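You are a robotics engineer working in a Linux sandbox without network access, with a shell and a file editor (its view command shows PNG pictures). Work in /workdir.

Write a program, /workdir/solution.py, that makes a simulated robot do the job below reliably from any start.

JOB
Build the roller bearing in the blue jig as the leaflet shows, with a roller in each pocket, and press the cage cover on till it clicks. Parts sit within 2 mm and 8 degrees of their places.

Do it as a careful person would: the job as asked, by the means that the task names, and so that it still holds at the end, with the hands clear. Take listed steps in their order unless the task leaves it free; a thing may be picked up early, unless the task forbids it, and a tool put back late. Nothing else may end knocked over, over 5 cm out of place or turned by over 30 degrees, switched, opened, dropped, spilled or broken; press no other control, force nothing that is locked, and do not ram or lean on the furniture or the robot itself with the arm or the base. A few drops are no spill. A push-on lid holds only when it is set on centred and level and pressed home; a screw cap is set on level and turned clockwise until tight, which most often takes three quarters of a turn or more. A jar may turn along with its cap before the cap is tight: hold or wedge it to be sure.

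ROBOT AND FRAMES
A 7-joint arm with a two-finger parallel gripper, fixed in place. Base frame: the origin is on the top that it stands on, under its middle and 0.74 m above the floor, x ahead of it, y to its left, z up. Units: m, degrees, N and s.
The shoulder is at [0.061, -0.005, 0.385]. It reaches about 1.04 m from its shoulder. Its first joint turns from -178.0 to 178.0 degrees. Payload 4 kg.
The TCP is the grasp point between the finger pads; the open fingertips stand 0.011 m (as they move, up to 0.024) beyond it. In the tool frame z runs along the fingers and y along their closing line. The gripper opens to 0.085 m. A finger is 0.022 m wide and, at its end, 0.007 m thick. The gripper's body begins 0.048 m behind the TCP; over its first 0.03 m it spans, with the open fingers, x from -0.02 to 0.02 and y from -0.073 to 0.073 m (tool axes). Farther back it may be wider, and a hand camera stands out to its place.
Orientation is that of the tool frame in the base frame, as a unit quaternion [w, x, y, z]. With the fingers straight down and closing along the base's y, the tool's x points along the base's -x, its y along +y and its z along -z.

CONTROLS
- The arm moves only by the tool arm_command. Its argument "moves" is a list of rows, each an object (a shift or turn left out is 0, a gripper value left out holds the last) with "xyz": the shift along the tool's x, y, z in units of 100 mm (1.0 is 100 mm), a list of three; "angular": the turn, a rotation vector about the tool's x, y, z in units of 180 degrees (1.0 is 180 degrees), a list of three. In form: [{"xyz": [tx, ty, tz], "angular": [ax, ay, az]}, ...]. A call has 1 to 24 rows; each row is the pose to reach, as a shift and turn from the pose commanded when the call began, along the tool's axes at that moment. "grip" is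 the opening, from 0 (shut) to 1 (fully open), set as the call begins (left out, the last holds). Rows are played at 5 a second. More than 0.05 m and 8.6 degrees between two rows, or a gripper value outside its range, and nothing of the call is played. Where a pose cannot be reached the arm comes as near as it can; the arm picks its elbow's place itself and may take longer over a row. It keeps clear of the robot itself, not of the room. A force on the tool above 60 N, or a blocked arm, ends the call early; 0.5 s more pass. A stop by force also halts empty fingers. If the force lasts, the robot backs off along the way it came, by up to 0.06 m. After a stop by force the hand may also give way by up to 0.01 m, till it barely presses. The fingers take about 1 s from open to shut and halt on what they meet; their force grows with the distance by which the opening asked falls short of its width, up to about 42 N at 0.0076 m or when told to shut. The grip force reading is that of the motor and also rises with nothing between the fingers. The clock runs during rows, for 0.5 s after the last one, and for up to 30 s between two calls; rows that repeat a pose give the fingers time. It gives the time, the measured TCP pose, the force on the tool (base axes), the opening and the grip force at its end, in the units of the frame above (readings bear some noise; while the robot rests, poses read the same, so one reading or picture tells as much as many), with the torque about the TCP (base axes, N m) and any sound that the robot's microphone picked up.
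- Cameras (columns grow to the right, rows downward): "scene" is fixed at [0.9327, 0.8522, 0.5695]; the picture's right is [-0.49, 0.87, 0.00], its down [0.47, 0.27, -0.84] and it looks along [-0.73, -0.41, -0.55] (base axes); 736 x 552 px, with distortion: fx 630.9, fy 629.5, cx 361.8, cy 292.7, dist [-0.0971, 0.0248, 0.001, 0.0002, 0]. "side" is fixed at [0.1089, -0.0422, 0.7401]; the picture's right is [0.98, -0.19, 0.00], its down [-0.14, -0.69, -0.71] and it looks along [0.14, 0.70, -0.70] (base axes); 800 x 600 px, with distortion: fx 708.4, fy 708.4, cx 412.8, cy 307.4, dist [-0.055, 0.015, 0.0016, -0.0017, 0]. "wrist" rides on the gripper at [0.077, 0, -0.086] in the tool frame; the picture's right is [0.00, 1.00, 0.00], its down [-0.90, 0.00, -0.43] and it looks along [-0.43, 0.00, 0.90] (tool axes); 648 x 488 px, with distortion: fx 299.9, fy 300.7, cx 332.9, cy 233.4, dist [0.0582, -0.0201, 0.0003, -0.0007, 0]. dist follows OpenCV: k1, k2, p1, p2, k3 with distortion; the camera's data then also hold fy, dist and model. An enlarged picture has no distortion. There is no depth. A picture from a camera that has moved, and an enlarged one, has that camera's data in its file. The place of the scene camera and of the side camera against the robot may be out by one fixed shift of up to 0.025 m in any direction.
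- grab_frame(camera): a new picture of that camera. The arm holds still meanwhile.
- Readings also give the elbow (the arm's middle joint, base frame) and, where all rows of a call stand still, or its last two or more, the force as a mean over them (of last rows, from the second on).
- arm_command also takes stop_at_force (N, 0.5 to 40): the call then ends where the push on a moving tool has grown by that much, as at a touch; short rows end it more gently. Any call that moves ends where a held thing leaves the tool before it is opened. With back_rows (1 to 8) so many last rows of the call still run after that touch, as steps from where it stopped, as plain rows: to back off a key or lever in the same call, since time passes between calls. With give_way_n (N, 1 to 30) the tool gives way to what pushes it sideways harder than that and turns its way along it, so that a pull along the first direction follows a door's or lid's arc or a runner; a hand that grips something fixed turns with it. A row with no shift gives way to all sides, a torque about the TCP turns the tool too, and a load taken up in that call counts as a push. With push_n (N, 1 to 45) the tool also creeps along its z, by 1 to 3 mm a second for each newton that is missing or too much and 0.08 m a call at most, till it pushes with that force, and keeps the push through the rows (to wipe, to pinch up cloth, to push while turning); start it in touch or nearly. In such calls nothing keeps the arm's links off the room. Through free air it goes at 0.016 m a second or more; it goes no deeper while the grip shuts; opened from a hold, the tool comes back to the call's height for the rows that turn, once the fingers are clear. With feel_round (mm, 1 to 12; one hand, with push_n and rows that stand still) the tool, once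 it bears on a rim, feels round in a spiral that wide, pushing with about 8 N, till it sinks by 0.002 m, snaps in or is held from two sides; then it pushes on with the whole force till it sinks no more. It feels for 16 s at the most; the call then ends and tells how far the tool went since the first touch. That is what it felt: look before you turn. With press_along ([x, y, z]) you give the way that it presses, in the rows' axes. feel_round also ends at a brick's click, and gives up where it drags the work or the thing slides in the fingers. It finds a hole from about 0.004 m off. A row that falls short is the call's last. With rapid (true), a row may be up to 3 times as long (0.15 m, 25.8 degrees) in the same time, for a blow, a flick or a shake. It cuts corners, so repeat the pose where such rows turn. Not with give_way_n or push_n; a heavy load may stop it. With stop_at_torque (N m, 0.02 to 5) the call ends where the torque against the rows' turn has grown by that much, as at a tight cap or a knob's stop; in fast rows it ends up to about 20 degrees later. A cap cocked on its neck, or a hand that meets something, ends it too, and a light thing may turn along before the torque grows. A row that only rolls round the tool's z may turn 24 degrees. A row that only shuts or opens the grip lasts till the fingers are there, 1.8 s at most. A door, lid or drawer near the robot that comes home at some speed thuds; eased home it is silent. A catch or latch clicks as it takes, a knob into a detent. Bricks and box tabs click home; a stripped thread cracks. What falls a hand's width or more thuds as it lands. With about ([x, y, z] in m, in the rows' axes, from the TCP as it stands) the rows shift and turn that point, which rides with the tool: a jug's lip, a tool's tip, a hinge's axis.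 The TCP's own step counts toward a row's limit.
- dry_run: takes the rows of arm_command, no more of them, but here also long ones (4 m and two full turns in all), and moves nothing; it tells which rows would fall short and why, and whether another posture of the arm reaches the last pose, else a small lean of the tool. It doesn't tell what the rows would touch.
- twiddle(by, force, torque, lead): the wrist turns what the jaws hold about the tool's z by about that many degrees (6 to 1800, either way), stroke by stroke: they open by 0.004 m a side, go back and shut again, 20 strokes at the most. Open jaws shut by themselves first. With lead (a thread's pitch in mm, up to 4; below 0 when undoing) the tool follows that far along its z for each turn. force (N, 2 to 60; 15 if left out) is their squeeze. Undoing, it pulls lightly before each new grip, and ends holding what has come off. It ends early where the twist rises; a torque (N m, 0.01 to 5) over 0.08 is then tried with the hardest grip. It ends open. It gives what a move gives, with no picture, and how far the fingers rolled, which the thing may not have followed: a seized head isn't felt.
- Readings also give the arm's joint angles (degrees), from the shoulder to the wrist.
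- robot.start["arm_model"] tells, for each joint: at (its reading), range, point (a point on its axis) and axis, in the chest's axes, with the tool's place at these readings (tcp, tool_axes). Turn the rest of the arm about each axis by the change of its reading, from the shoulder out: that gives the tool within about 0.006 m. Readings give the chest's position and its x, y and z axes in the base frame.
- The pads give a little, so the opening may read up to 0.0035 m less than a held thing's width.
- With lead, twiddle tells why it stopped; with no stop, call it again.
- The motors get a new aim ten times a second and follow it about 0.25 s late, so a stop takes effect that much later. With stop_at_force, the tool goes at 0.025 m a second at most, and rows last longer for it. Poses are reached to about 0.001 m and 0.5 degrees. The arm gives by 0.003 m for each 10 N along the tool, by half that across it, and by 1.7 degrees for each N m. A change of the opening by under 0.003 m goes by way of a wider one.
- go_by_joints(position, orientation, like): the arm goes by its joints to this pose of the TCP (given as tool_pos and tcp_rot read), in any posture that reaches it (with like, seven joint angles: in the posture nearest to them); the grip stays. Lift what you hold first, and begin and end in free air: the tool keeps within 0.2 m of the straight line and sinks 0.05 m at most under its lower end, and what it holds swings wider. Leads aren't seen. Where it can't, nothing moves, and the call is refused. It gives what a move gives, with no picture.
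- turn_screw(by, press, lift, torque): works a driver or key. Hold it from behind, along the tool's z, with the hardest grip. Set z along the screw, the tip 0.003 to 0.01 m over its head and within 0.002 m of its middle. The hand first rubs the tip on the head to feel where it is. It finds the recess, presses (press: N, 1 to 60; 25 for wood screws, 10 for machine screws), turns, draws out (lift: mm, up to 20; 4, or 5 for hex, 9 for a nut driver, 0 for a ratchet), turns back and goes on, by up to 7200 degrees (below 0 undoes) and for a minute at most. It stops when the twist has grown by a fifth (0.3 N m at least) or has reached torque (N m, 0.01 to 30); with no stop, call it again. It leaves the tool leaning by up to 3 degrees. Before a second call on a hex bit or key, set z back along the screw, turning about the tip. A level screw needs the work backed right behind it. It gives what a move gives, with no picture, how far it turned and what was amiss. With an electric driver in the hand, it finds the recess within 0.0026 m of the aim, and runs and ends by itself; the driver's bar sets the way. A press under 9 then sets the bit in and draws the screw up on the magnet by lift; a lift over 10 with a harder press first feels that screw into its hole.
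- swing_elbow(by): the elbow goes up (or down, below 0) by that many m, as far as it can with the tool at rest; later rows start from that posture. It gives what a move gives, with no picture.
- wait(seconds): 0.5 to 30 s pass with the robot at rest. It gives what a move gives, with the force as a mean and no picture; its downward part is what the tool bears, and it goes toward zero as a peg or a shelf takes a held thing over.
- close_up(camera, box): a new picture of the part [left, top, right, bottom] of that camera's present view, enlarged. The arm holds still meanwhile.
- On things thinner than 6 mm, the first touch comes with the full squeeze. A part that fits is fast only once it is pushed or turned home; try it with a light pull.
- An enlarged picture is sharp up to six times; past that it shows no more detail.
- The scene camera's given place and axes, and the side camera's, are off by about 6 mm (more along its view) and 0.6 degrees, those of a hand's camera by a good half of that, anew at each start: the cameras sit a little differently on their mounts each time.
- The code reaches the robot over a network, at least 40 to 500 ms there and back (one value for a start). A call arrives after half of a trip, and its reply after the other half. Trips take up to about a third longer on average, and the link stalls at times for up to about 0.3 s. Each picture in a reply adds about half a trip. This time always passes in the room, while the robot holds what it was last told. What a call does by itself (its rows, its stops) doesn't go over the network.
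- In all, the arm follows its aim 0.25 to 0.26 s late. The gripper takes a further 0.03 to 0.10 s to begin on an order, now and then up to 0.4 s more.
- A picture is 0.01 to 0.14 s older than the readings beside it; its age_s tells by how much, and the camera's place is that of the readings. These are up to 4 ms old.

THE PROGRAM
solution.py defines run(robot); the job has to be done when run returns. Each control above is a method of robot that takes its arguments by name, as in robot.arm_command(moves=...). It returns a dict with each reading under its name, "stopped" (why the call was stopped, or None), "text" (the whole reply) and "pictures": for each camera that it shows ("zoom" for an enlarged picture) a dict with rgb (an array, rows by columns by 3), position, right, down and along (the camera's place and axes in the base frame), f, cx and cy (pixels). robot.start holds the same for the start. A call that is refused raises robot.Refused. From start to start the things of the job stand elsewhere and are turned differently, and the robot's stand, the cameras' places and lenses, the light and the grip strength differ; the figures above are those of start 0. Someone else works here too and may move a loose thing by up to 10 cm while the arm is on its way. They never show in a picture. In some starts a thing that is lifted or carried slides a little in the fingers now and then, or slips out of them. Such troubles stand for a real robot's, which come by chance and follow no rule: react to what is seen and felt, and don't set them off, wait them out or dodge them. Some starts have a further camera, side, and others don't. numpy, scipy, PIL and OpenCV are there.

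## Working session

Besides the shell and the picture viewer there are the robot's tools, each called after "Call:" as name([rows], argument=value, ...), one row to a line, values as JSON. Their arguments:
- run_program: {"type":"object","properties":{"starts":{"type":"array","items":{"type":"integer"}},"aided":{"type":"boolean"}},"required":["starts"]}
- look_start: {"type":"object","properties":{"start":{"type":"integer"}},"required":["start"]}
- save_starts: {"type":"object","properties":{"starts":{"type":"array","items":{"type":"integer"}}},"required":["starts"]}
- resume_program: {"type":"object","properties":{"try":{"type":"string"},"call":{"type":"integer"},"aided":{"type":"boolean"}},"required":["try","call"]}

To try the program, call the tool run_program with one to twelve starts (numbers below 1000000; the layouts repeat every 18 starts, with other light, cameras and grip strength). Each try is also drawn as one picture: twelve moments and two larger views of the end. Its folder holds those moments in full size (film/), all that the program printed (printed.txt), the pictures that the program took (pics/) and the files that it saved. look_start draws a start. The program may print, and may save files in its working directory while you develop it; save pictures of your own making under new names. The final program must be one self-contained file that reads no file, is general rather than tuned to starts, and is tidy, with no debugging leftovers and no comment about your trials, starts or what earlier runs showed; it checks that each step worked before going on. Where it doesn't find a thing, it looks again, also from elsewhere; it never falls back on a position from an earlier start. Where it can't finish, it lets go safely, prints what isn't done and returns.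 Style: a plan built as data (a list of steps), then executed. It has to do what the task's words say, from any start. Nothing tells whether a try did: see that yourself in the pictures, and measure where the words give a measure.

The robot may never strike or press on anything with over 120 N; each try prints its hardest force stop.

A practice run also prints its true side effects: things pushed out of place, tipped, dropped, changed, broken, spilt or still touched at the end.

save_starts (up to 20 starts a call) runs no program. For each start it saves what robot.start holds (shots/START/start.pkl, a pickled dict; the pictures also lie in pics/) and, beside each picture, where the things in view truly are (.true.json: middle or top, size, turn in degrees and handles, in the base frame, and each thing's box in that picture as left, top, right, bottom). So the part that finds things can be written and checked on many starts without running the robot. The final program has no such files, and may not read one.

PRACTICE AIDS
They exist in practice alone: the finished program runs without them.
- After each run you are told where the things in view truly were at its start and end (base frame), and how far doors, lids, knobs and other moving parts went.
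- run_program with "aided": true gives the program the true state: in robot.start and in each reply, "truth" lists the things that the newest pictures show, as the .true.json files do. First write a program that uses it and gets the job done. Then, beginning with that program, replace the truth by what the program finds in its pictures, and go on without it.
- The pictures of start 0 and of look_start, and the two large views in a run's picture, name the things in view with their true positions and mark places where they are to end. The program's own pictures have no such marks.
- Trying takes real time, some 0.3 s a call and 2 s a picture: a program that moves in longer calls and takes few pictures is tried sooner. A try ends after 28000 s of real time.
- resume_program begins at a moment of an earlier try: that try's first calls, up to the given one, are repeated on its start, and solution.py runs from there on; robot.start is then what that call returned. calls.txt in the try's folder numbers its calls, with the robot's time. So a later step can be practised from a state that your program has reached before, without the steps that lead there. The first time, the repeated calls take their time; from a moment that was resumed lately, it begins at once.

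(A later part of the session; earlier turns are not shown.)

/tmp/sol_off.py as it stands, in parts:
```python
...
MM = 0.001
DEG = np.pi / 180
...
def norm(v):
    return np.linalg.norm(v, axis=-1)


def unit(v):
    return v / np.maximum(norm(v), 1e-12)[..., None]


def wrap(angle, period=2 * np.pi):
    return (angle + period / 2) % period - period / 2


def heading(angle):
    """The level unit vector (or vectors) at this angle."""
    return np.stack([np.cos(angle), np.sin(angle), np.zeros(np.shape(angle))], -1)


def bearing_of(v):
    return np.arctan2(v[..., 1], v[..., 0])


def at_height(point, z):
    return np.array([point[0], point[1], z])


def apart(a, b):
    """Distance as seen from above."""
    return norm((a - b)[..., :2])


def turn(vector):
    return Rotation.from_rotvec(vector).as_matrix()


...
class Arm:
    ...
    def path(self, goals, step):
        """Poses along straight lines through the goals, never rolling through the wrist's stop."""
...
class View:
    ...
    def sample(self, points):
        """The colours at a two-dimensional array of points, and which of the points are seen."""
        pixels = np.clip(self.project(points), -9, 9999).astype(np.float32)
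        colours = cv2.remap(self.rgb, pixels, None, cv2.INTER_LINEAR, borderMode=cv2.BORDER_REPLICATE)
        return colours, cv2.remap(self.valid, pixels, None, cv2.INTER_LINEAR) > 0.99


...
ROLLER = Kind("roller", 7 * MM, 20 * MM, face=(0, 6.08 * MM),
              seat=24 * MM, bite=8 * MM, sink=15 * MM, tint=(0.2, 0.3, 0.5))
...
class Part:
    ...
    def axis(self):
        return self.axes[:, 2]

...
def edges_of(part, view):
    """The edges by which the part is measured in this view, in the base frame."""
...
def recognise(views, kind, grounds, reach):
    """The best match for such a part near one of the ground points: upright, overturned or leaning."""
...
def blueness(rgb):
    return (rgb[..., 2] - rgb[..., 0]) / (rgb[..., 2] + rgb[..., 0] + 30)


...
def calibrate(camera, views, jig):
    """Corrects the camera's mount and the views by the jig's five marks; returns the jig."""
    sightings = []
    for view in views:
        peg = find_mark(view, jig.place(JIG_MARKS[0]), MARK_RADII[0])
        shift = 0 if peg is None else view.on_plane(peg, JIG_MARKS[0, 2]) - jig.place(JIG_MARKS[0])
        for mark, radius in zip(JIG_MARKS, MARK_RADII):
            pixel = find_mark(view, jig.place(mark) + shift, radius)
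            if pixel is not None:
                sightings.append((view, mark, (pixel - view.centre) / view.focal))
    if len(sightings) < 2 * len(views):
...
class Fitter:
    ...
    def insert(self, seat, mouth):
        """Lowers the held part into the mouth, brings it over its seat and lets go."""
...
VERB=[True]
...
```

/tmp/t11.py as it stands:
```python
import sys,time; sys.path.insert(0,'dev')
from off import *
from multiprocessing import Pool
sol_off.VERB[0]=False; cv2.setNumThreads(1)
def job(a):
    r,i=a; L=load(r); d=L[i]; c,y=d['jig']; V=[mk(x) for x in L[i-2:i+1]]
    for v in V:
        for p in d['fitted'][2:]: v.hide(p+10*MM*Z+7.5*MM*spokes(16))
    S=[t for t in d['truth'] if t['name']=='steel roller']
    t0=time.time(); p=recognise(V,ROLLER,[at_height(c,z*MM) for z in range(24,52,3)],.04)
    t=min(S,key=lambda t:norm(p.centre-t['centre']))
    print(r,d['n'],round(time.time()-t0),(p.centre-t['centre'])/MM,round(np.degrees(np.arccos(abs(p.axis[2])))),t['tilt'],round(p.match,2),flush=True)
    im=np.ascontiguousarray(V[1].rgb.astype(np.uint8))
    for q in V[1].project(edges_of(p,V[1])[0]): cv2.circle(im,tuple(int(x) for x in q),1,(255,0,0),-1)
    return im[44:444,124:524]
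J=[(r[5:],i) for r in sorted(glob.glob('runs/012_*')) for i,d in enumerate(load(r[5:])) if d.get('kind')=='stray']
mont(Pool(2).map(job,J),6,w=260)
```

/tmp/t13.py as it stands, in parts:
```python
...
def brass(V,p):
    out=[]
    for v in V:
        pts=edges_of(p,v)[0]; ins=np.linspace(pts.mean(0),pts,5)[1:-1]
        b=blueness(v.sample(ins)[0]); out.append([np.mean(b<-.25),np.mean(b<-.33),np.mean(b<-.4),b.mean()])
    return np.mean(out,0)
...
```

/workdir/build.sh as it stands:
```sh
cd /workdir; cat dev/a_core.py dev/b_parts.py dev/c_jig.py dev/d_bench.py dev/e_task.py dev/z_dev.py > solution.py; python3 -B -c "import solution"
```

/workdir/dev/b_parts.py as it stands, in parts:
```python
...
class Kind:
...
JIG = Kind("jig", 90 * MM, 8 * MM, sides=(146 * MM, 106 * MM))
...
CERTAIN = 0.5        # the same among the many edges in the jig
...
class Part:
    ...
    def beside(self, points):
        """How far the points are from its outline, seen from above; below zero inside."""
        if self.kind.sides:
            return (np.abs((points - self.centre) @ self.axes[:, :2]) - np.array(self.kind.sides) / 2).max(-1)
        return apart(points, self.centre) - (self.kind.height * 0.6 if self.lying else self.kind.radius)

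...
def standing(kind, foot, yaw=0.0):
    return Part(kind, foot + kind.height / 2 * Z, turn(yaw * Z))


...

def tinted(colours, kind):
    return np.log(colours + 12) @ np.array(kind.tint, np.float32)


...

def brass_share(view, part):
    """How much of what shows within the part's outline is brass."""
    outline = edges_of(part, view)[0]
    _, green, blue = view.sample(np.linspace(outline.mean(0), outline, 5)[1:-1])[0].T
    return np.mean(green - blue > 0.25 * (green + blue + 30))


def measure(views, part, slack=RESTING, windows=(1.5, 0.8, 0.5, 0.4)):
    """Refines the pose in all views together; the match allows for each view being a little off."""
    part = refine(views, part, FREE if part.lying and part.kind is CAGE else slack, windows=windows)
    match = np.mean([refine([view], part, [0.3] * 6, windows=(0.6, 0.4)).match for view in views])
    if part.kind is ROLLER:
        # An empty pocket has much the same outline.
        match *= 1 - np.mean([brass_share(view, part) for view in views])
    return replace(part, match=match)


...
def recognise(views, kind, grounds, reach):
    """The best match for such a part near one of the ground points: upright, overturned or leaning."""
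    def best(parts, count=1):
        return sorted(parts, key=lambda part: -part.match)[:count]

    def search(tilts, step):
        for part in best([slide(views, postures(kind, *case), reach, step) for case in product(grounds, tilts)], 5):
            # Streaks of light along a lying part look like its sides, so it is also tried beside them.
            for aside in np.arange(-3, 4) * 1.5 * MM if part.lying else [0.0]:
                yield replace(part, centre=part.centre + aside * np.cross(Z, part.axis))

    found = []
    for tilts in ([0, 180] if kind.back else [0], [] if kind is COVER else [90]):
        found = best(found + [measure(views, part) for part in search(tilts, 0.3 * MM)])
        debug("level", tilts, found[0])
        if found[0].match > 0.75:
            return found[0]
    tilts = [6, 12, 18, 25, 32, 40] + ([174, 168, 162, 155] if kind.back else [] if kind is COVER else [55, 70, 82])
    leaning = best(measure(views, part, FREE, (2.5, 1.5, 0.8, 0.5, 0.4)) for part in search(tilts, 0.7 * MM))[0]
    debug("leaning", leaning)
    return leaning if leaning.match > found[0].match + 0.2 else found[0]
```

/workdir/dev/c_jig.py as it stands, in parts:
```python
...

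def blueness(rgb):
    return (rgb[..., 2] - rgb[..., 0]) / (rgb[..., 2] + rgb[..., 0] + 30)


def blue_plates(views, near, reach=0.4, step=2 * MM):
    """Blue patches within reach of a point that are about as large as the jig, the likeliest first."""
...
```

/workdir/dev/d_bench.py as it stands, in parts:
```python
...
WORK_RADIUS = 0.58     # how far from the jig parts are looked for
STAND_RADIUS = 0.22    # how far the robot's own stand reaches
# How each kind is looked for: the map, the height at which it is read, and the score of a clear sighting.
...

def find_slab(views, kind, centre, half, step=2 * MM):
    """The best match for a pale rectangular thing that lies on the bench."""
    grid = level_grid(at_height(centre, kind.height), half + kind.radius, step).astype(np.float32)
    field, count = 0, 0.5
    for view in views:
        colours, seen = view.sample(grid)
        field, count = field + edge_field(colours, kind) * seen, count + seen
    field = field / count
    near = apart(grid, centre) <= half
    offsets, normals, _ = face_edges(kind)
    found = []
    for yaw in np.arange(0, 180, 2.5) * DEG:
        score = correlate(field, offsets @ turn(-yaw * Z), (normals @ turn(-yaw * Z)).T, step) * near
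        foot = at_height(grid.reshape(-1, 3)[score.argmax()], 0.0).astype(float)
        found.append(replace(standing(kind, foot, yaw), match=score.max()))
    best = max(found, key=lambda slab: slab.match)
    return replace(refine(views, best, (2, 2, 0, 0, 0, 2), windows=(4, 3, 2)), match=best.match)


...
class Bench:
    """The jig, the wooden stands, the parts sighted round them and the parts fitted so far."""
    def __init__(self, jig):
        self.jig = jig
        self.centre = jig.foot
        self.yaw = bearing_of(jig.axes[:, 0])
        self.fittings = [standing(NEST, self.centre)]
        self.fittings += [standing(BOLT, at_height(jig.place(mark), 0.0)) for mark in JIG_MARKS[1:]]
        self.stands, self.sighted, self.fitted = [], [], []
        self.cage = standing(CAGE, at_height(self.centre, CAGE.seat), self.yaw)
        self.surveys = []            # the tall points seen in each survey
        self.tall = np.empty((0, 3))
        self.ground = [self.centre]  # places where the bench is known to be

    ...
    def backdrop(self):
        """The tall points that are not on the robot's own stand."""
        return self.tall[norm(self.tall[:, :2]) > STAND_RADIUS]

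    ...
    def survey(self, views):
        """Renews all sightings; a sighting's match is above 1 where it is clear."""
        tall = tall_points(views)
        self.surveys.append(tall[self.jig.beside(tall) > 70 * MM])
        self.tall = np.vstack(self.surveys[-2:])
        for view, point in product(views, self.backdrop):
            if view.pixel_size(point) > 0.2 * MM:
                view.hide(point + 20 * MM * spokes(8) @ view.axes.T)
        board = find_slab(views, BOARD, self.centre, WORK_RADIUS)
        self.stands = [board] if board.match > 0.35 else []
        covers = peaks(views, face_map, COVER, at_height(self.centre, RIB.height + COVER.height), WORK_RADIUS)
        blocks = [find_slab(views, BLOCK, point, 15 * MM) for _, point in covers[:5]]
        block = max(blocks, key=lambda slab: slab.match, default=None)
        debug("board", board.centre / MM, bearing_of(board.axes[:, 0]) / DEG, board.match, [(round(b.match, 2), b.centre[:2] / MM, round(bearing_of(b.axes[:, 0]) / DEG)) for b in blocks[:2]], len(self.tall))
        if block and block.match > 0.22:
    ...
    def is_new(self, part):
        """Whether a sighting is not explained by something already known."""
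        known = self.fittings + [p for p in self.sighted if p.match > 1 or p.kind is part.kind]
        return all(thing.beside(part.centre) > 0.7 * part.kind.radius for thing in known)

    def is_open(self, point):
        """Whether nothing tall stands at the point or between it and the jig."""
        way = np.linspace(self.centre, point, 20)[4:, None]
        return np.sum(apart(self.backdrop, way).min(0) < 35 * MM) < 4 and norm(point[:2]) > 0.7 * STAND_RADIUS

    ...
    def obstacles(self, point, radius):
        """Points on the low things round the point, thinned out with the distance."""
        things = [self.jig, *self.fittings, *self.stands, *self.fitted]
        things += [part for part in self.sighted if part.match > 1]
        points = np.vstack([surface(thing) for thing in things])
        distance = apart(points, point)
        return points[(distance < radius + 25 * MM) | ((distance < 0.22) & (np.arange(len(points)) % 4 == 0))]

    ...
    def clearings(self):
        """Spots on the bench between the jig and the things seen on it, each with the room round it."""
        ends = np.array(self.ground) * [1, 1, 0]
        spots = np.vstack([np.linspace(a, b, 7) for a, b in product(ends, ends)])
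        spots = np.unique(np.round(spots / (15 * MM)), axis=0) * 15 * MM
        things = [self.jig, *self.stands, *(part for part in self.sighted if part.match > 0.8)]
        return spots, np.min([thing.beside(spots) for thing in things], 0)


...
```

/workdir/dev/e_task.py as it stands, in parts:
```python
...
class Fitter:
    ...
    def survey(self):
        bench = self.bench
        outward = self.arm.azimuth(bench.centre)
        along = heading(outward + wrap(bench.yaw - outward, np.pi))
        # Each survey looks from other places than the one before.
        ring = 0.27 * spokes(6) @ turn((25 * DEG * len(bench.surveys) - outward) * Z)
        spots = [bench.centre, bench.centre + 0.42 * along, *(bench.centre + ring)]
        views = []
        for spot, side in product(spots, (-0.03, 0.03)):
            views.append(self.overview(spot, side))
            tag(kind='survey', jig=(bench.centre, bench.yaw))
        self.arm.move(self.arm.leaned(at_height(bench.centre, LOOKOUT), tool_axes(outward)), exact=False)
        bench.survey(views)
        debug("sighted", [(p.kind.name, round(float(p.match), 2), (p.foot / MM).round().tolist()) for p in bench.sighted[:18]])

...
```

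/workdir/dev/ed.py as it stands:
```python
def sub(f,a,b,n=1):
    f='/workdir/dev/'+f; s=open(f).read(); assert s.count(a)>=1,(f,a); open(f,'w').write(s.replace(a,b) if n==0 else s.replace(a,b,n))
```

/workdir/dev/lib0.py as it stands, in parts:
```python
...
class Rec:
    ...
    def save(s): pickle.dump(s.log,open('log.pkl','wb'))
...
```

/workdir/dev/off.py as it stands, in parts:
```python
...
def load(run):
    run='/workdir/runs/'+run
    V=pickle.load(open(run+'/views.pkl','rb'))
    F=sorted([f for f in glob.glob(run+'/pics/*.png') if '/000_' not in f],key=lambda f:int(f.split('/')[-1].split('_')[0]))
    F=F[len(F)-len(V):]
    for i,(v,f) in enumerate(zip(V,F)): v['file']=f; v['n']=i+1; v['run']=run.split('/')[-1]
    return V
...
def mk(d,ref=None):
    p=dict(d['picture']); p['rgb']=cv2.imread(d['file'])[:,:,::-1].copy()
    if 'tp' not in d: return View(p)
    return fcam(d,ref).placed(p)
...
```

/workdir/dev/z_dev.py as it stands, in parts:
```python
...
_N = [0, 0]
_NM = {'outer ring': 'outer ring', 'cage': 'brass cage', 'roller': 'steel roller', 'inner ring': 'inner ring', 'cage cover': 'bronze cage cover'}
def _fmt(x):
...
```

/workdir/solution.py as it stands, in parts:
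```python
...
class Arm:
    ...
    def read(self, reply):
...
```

```bash
cd /workdir && cat > /tmp/t17.py <<'EOF'
import sys,time,re; sys.path.insert(0,'dev')
from off import *
from multiprocessing import Pool
sol_off.VERB[0]=False; cv2.setNumThreads(1)
def job(r):
    L=load(r); R=[]
    for i,d in enumerate(L):
        if d.get('kind')=='examine' and d['sighting'][0]=='roller' and d['truth']:
            V=[mk(x) for x in L[i-1:i+1]]
            p=recognise(V,ROLLER,d['sighting'][1],.015)
            S=[np.array(t['centre']) for t in d['truth'] if t['name']=='steel roller']
            B=[]
            for v in V:
                o=edges_of(p,v)[0]; B.append(blueness(v.sample(np.linspace(o.mean(0),o,5)[1:-1])[0]).ravel())
            B=np.concatenate(B)
            R.append([int(r[:3]),int(r.split('start')[1]),i+1,min([norm(s-p.centre) for s in S],default=1)/MM,np.arccos(abs(p.axis[2]))/DEG,p.match,*np.percentile(B,[10,50,90])])
    return R
R=np.array(sum(Pool(2).map(job,[r[5:] for r in sorted(glob.glob('runs/01*_*'))]),[]))
np.save('/tmp/R17.npy',R)
T=R[R[:,3]<3]; F=R[R[:,3]>=3]
print(len(T),'upright',np.percentile(T[T[:,4]<45][:,5:],[0,2,50,100],axis=0)); print(T[T[:,4]>45]); print(F)
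for r in ('016_start37','016_start204'):
    print([(d['n'],t['centre'][:2]) for d in load(r)[23:] for t in d['truth'] if t['name']=='leaflet'])
EOF
python3 /tmp/t17.py
```

```text
246 upright [[ 0.61 -0.08 -0.06 -0.06]
 [ 0.93 -0.08 -0.05 -0.04]
 [ 1.   -0.04 -0.02 -0.  ]
 [ 1.    0.01  0.02  0.03]]
[[ 10.    24.    53.     0.42  90.     0.81  -0.2   -0.09  -0.06]
 [ 10.    24.    58.     0.48  90.     0.89  -0.16  -0.07  -0.03]
 [ 10.    24.    77.     0.64  90.     0.65  -0.14  -0.08  -0.03]
 [ 10.    24.   128.     0.36  90.     0.83  -0.14  -0.09  -0.02]
 [ 10.    24.   147.     0.54  90.     0.73  -0.14  -0.09  -0.02]
 [ 10.    24.   166.     0.62  90.     0.75  -0.13  -0.09  -0.02]
 [ 10.    24.   171.     0.44  90.     0.86  -0.16  -0.08  -0.02]
 [ 12.    24.    53.     0.36  90.     0.91  -0.2   -0.09  -0.07]
 [ 12.    24.    58.     0.74  90.     0.92  -0.17  -0.07  -0.  ]
 [ 12.    24.    76.     0.33  90.     0.81  -0.14  -0.09  -0.02]
 [ 12.    26.    55.     0.55  90.     0.9   -0.08  -0.01   0.01]
 [ 12.    26.    60.     0.53  90.     0.77  -0.1   -0.01   0.01]
 [ 13.    36.    63.     0.46  90.     0.92  -0.12  -0.03   0.  ]
 [ 13.    36.   148.     0.48  90.     0.93  -0.13  -0.03   0.  ]
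 [ 13.    36.   168.     0.37  90.     0.87  -0.2   -0.02   0.01]
 [ 13.    36.   180.     0.8   90.     0.94  -0.12  -0.03   0.  ]
 [ 13.    39.   133.     0.59  90.     0.88  -0.13  -0.05  -0.01]
 [ 13.    39.   138.     0.94  90.     0.9   -0.13  -0.05  -0.01]
 [ 13.    42.    53.     0.51  90.     0.78  -0.15  -0.02  -0.01]
 [ 13.    42.    58.     0.87  90.     0.84  -0.15  -0.     0.01]
 [ 13.    42.    77.     0.59  90.     0.91  -0.02  -0.     0.05]]
[[ 16.   204.    27.   292.36  20.14   0.56  -0.48  -0.46  -0.42]
 [ 16.   204.    29.    96.17   0.     0.    -0.17  -0.08  -0.02]
 [ 16.   204.    31.   360.1   31.52   0.52  -0.44  -0.41  -0.17]
 [ 16.   204.    33.   177.6   90.     0.36  -0.35  -0.25  -0.24]
 [ 16.   205.    27.   418.77  17.93   0.56  -0.47  -0.45  -0.41]
 [ 16.   205.    29.   481.89  10.99   0.52  -0.49  -0.47  -0.43]
 [ 16.   205.    31.   198.89  90.     0.45  -0.24  -0.23  -0.21]
 [ 16.   205.    33.    87.08  36.12   0.55  -0.24  -0.23  -0.22]
 [ 16.   210.    29.    79.63  90.     0.4   -0.31  -0.21  -0.18]
 [ 16.   210.    31.    64.24  90.     0.45  -0.22  -0.21  -0.2 ]
 [ 16.   216.    27.   300.35  36.07   0.55  -0.47  -0.26  -0.22]
 [ 16.   216.    29.    84.3   90.     0.42  -0.3   -0.3   -0.29]
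 [ 16.   216.    31.    59.64  90.     0.39  -0.29  -0.28  -0.27]
 [ 16.   216.    33.    44.76  90.     0.42  -0.31  -0.3   -0.29]
 [ 16.    37.    27.   273.88  18.73   0.65  -0.45  -0.42  -0.34]
 [ 16.    37.    29.   338.46  20.97   0.5   -0.49  -0.47  -0.44]
 [ 16.    37.    31.   255.9   90.     0.16  -0.17  -0.13   0.05]
 [ 16.    37.    33.    78.48  21.76   0.52  -0.31  -0.29  -0.28]
 [ 16.    45.    27.   413.72  90.     0.19  -0.58  -0.45  -0.34]
 [ 16.    45.    29.   160.52  90.     0.53  -0.22  -0.22  -0.21]
 [ 16.    45.    31.   490.36  39.14   0.37  -0.34  -0.34  -0.33]
 [ 16.    45.    33.   153.45  90.     0.39  -0.25  -0.23  -0.22]]
[(32, [0.46, 0.162]), (33, [0.46, 0.162]), (34, [0.46, 0.162]), (35, [0.46, 0.162]), (36, [0.46, 0.162]), (37, [0.454, 0.182])]
[(34, [0.416, 0.122]), (35, [0.405, 0.161]), (36, [0.405, 0.161]), (37, [0.405, 0.161]), (38, [0.405, 0.161]), (39, [0.405, 0.161]), (40, [0.405, 0.161]), (41, [0.405, 0.161]), (42, [0.405, 0.161]), (43, [0.405, 0.165])]
```

```bash
cd /workdir && cat > /tmp/e25.py <<'EOF'
import sys; sys.path.insert(0,'/workdir/dev')
from ed import sub
sub('b_parts.py', '''def brass_share(view, part):
    """How much of what shows within the part's outline is brass."""
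    outline = edges_of(part, view)[0]
    _, green, blue = view.sample(np.linspace(outline.mean(0), outline, 5)[1:-1])[0].T
    return np.mean(green - blue > 0.25 * (green + blue + 30))
''', '''def steel_share(view, part):
    """How much of what shows within the part's outline is grey, unlike brass, bronze and wood."""
    outline = edges_of(part, view)[0]
    colours, _ = view.sample(np.linspace(outline.mean(0), outline, 5)[1:-1])
    return np.interp(blueness(colours), (-0.23, -0.14), (0, 1)).mean()
''')
sub('b_parts.py', '''        # An empty pocket has much the same outline.
        match *= 1 - np.mean([brass_share(view, part) for view in views])''', '''        # An empty pocket or a hole in the board has much the same outline.
        match *= min(1.2 * np.mean([steel_share(view, part) for view in views]), 1)''')
sub('c_jig.py', '''def blueness(rgb):
    return (rgb[..., 2] - rgb[..., 0]) / (rgb[..., 2] + rgb[..., 0] + 30)


''', '')
sub('b_parts.py', '''def tinted(colours, kind):''', '''def blueness(colours):
    return (colours[..., 2] - colours[..., 0]) / (colours[..., 2] + colours[..., 0] + 30)


def tinted(colours, kind):''')
sub('b_parts.py', "leaning.match > found[0].match + 0.2 else", "leaning.match > max(found[0].match + 0.2, CERTAIN) else")
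sub('d_bench.py', '''def find_slab(views''', '''def leaning_sheets(points):
    """The ground under the leaning sheet on which most of the points lie, as a list of one flat thing or none."""
    if len(points) < 30:
        return []
    a, b, c = np.random.default_rng(0).choice(points, (3, 300))
    normals = unit(np.cross(b - a, c - a))
    near = (np.abs(points @ normals.T - np.sum(a * normals, 1)) < 6 * MM) & (np.abs(normals[:, 2]) > 0.2)
    sheet = points[near[:, near.sum(0).argmax()]]
    if len(sheet) < 30:
        return []
    middle = sheet.mean(0)
    normal = np.linalg.svd(sheet - middle, full_matrices=False)[2][2]
    normal *= np.sign(normal[2])
    axes = turn(bearing_of(normal) * Z)
    low, high = np.percentile((sheet - middle) @ axes, (1, 99), axis=0) + [[-15 * MM], [15 * MM]]
    high[0] = middle[2] * normal[2] / max(norm(normal[:2]), 0.7)
    kind = Kind("leaflet", apart(high, low) / 2, 4 * MM, sides=tuple((high - low)[:2]))
    return [standing(kind, at_height(middle + axes @ (low + high) / 2, 0.0), bearing_of(normal))]


def find_slab(views''')
sub('d_bench.py', "self.stands, self.sighted, self.fitted = [], [], []", "self.stands, self.sheets, self.sighted, self.fitted = [], [], [], []")
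sub('d_bench.py', '''        self.tall = np.vstack(self.surveys[-2:])
''', '''        self.tall = np.vstack(self.surveys[-2:])
        self.sheets = leaning_sheets(self.backdrop[apart(self.backdrop, self.centre) < 0.5])
''')
sub('d_bench.py', "known = self.fittings + [p", "known = self.fittings + self.sheets + [p")
sub('d_bench.py', "things = [self.jig, *self.fittings, *self.stands, *self.fitted]", "things = [self.jig, *self.fittings, *self.stands, *self.sheets, *self.fitted]")
sub('d_bench.py', "things = [self.jig, *self.stands, *(part", "things = [self.jig, *self.stands, *self.sheets, *(part")
sub('d_bench.py', '''        self.yaw = bearing_of(jig.axes[:, 0])
''', '''        self.yaw = bearing_of(jig.axes[:, 0])
        self.along = jig.axes[:, 0] * np.copysign(1, jig.axes[:, 0] @ self.centre)   # away from the robot
''')
sub('d_bench.py', '''        """Whether nothing tall stands at the point or between it and the jig."""
        way = np.linspace(self.centre, point, 20)[4:, None]
        return np.sum(apart(self.backdrop, way).min(0) < 35 * MM) < 4 and norm(point[:2]) > 0.7 * STAND_RADIUS''',
'''        """Whether the point belongs to this workplace, with nothing tall at it or between it and the jig."""
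        way = np.linspace(self.centre, point, 20)[4:, None]
        return (np.sum(apart(self.backdrop, way).min(0) < 35 * MM) < 4 and norm(point[:2]) > 0.7 * STAND_RADIUS
                and (self.centre - point) @ self.along < WORK_BACK)''')
sub('d_bench.py', '''STAND_RADIUS = 0.22 ''', '''WORK_BACK = 0.38       # the same on the robot's side, where the next workplace begins
STAND_RADIUS = 0.22 ''')
sub('e_task.py', '''        along = heading(outward + wrap(bench.yaw - outward, np.pi))
''', '')
sub('e_task.py', "0.42 * along", "0.42 * bench.along")
EOF
python3 /tmp/e25.py; sh build.sh; cat > /tmp/t18.py <<'EOF'
import sys,time,re; sys.path.insert(0,'dev')
from off import *
from multiprocessing import Pool
from itertools import groupby
sol_off.VERB[0]=False; cv2.setNumThreads(1)
NM = {'outer ring': 'outer ring', 'cage': 'brass cage', 'roller': 'steel roller', 'inner ring': 'inner ring', 'cage cover': 'bronze cage cover'}
def job(r):
    L=load(r); out=[]
    for k,g in groupby(L,lambda d:d.get('kind')=='survey'):
        g=list(g)
        if not k or len(g)<14: continue
        c,y=g[0]['jig']; b=Bench(standing(JIG,c,y)); b.survey([mk(d) for d in g])
        T={(t['name'],tuple(np.round(t['centre'],3))) for d in g for t in d['truth'] if t['name'] in NM.values() and apart(np.array(t['centre']),c)>.045}
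        lf=[t for d in g for t in d['truth'] if t['name']=='leaflet' and apart(np.array(t['centre']),c)<.5]
        s=b.sheets[0] if b.sheets else None
        tm=sorted(max([p.match for p in b.sighted if NM[p.kind.name]==n and apart(p.centre,np.array(x))<.015],default=0) for n,x in T)
        F=[p for p in b.sighted if all(apart(p.centre,np.array(x))>.015 for n,x in T if n==NM[p.kind.name])]
        out.append(f"{r[:3]}_{r[9:]} "+(f"{np.array(s.kind.sides)} foot {s.kind.sides[0]/2-(np.array(lf[0]['centre'])-s.centre)@s.axes[:,0]:.3f} dyaw {wrap(bearing_of(s.axes[:,1])/DEG-lf[0]['yaw'],180):.0f} clear {min(s.beside(np.array(x)) for n,x in T):.3f}" if s else 'NONE')+f" true {np.array(tm[:2])} false "+' '.join(f"{p.kind.name[:2]}{p.match:.2f}@{(p.centre-c)@b.along:.2f},{abs((p.centre-c)@b.jig.axes[:,1]):.2f}" for p in F[:3]))
        break
    return out
for o in sum(Pool(2).map(job,[r[5:] for r in sorted(glob.glob('runs/01[0236]_*'))]),[]): print(o)
EOF
python3 /tmp/t18.py; python3 /tmp/t13.py | sed -n '2p;8p'; python3 /tmp/t17.py > /dev/null; python3 -c "
import numpy as np; R=np.load('/tmp/R17.npy'); print(np.sort(R[R[:,3]<3,5])[:8].round(2), np.sort(R[R[:,3]>=3,5])[-8:].round(2))"
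```

```text
010_13 [0.16 0.56] foot 0.097 dyaw -1 clear 0.129 true [1.44 1.44] false ro0.59@0.23,0.04 ro0.58@0.37,0.06 ro0.58@0.42,0.11
010_16 [0.16 0.42] foot 0.097 dyaw -1 clear 0.102 true [1.42 1.46] false ro0.55@0.30,0.08
010_22 [0.17 0.59] foot 0.100 dyaw 0 clear 0.085 true [1.43 1.51] false ro0.73@0.43,0.11 ro0.57@0.23,0.04 ro0.57@0.37,0.08
010_23 [0.16 0.42] foot 0.097 dyaw -0 clear 0.064 true [1.52 1.52] false ro0.75@0.30,0.04 ro0.63@0.36,0.12 ro0.58@0.34,0.16
010_24 [0.16 0.4 ] foot 0.097 dyaw 0 clear 0.021 true [1.31 1.47] false ro0.74@0.37,0.00 ro0.74@0.39,0.03 ro0.66@0.42,0.04
010_27 [0.15 0.36] foot 0.096 dyaw -1 clear 0.089 true [1.54 1.58] false ro0.83@0.43,0.13 ro0.72@0.30,0.06
010_28 [0.16 0.42] foot 0.098 dyaw -1 clear 0.074 true [1.51 1.53] false ro0.76@0.36,0.13 ro0.76@0.43,0.12 ro0.59@0.41,0.17
010_30 [0.14 0.42] foot 0.104 dyaw 0 clear 0.105 true [1.41 1.49] false 
010_31 [0.16 0.52] foot 0.100 dyaw 0 clear 0.126 true [1.42 1.46] false ro0.69@0.42,0.12 ro0.58@0.43,0.07 ro0.56@0.23,0.04
010_34 [0.16 0.4 ] foot 0.096 dyaw -0 clear 0.101 true [1.57 1.58] false ro0.70@0.29,0.04
010_35 [0.16 0.42] foot 0.101 dyaw -1 clear 0.053 true [1.44 1.51] false ro0.66@0.35,0.17
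010_9 [0.16 0.37] foot 0.101 dyaw -1 clear 0.084 true [1.35 1.38] false ro0.92@0.43,0.13 ro0.62@-0.20,0.28
012_18 [0.16 0.42] foot 0.099 dyaw -0 clear 0.094 true [1.3  1.42] false ro0.82@0.37,0.01 ro0.72@0.30,0.02 ro0.56@0.16,0.05
012_19 [0.16 0.43] foot 0.100 dyaw -0 clear 0.117 true [0.   1.42] false ro1.19@-0.30,0.07 ro1.04@-0.26,0.04 ro0.92@-0.27,0.02
012_20 [0.16 0.42] foot 0.098 dyaw -0 clear 0.058 true [1.56 1.56] false ro0.63@0.41,0.09 ro0.61@0.42,0.05
012_21 [0.16 0.36] foot 0.099 dyaw -0 clear 0.082 true [1.47 1.5 ] false ro0.61@0.41,0.08
012_24 [0.16 0.39] foot 0.098 dyaw 0 clear 0.020 true [1.24 1.43] false ro0.81@0.36,0.00 ro0.78@0.42,0.03 ro0.73@0.39,0.03
012_25 [0.16 0.43] foot 0.095 dyaw 1 clear 0.085 true [1.46 1.52] false ro0.84@0.38,0.11 ro0.83@0.41,0.04 ro0.73@0.43,0.08
012_26 [0.15 0.42] foot 0.101 dyaw 0 clear 0.088 true [1.22 1.33] false ro0.67@0.43,0.06 ro0.66@0.42,0.12 ro0.60@0.39,0.05
012_33 [0.16 0.42] foot 0.099 dyaw 1 clear 0.074 true [1.47 1.49] false ro0.61@0.44,0.05 ro0.57@0.42,0.10 ro0.55@0.36,0.06
013_36 [0.15 0.41] foot 0.098 dyaw -0 clear 0.095 true [1.37 1.48] false ro0.69@0.35,0.02 ro0.63@0.37,0.01 ro0.61@0.36,0.01
013_37 [0.16 0.35] foot 0.098 dyaw 0 clear 0.118 true [1.42 1.5 ] false ro0.71@-0.10,0.28 ro0.63@0.40,0.02 ro0.62@-0.18,0.34
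013_39 [0.12 0.35] foot 0.098 dyaw -1 clear 0.083 true [1.3  1.41] false ro0.64@0.41,0.08 ca0.59@-0.23,0.35 ro0.56@0.05,0.05
013_40 [0.15 0.59] foot 0.096 dyaw -0 clear 0.089 true [1.39 1.39] false ro0.81@0.43,0.11 ro0.62@0.36,0.08 ro0.62@-0.21,0.20
013_42 [0.15 0.27] foot 0.100 dyaw -0 clear 0.018 true [1.21 1.28] false ro0.83@-0.05,0.35 ro0.81@0.00,0.37 ro0.70@-0.05,0.36
013_48 [0.13 0.43] foot 0.100 dyaw -0 clear 0.110 true [1.43 1.43] false ro0.64@-0.05,0.04 ro0.56@0.34,0.01
013_51 [0.16 0.42] foot 0.096 dyaw 0 clear 0.077 true [1.48 1.49] false ro0.78@0.44,0.05 ro0.73@0.36,0.07 ro0.59@0.38,0.03
016_204 [0.16 0.27] foot 0.099 dyaw -0 clear 0.019 true [1.34 1.43] false ro0.79@-0.05,0.36 ro0.75@-0.05,0.23 ro0.72@0.37,0.00
016_205 [0.16 0.37] foot 0.099 dyaw 0 clear 0.081 true [1.36 1.37] false ro0.86@0.38,0.11 ro0.62@0.42,0.03 in0.56@-0.21,0.28
016_210 [0.13 0.42] foot 0.099 dyaw -1 clear 0.110 true [1.36 1.4 ] false ro0.62@0.34,0.01 ro0.59@-0.07,0.03 ro0.55@0.40,0.02
016_216 [0.16 0.42] foot 0.098 dyaw -0 clear 0.094 true [1.32 1.5 ] false ro0.74@0.37,0.01 ro0.62@0.30,0.02 ro0.57@0.35,0.02
016_37 [0.15 0.33] foot 0.098 dyaw 0 clear 0.119 true [1.35 1.54] false ro0.76@-0.10,0.28 ro0.61@0.40,0.03 ro0.56@0.23,0.04
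016_45 [0.15 0.29] foot 0.098 dyaw 0 clear 0.084 true [1.3  1.33] false ro0.88@0.43,0.13 ro0.56@0.43,0.09
[[ 0.64  0.69  0.89  1.    1.    1.    1.  ]
[[ 0.06  0.08  0.12  0.21  0.35  0.38  0.49]
[0.61 0.65 0.73 0.75 0.77 0.78 0.81 0.81] [0.01 0.04 0.04 0.06 0.1  0.11 0.14 0.16]
```

```bash
cd /workdir && python3 /tmp/t11.py
```

```text
012_start20 81 1 [0.28 0.36 0.7 ] 0 180 1.0
012_start20 90 1 [0.23 0.07 0.62] 0 180 1.0
012_start19 83 66 [-0.27  0.55 -1.88] 55 55 0.81
012_start21 55 68 [-0.38  0.09 -1.22] 25 32 0.59
012_start19 92 65 [-0.94 -0.62 -3.49] 27 35 0.55
012_start21 64 65 [-0.11  0.35 -0.29] 12 14 0.91
012_start24 103 71 [ 0.15 -0.41 -1.01] 17 163 0.99
012_start25 76 69 [-0.18 -0.26 -0.92] 85 95 0.84
012_start24 132 74 [-0.63  0.08 -1.87] 17 163 0.99
012_start25 91 73 [-0.58  0.32 -1.94] 56 56 0.91
012_start26 101 71 [ 1.14 -1.47  1.94] 0 11 0.55
012_start26 110 68 [-0.05 -0.89 -1.98] 90 79 0.6
```

```bash
cd /workdir && cat > /tmp/e26.py <<'EOF'
import sys; sys.path.insert(0,'/workdir/dev')
from ed import sub
sub('b_parts.py', "match *= min(1.2 * np.mean([steel_share(view, part) for view in views]), 1)", "match *= np.interp(np.mean([steel_share(view, part) for view in views]), (0.4, 0.85), (0, 1))")
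sub('d_bench.py', "[[-15 * MM], [15 * MM]]", "[[-60 * MM], [60 * MM]]")
EOF
python3 /tmp/e26.py; python3 /tmp/t13.py | sed -n '2p;8p;13,20p'; python3 /tmp/t17.py > /dev/null; python3 -c "
import numpy as np; R=np.load('/tmp/R17.npy'); print(np.sort(R[R[:,3]<3,5])[:8].round(2), np.sort(R[R[:,3]>=3,5])[-8:].round(2))"
cat > final.py <<'EOF'
import re,glob
s=''.join(open(f).read() for f in sorted(glob.glob('/workdir/dev/[a-y]_*.py')))
s=''.join(l for l in s.splitlines(True) if not re.match(r'\s*(debug|tag)\(',l))
open('/workdir/solution.py','w').write(s)
EOF
sh build.sh
```

```text
[[ 0.64  0.69  0.89  1.    1.    1.    1.  ]
[[ 0.    0.    0.    0.09  0.35  0.38  0.49]
[[ 0.    0.49  0.    0.    0.   -0.1 ]]
[0.61 0.65 0.73 0.75 0.77 0.78 0.81 0.81] [0.   0.   0.   0.   0.   0.   0.07 0.16]
```

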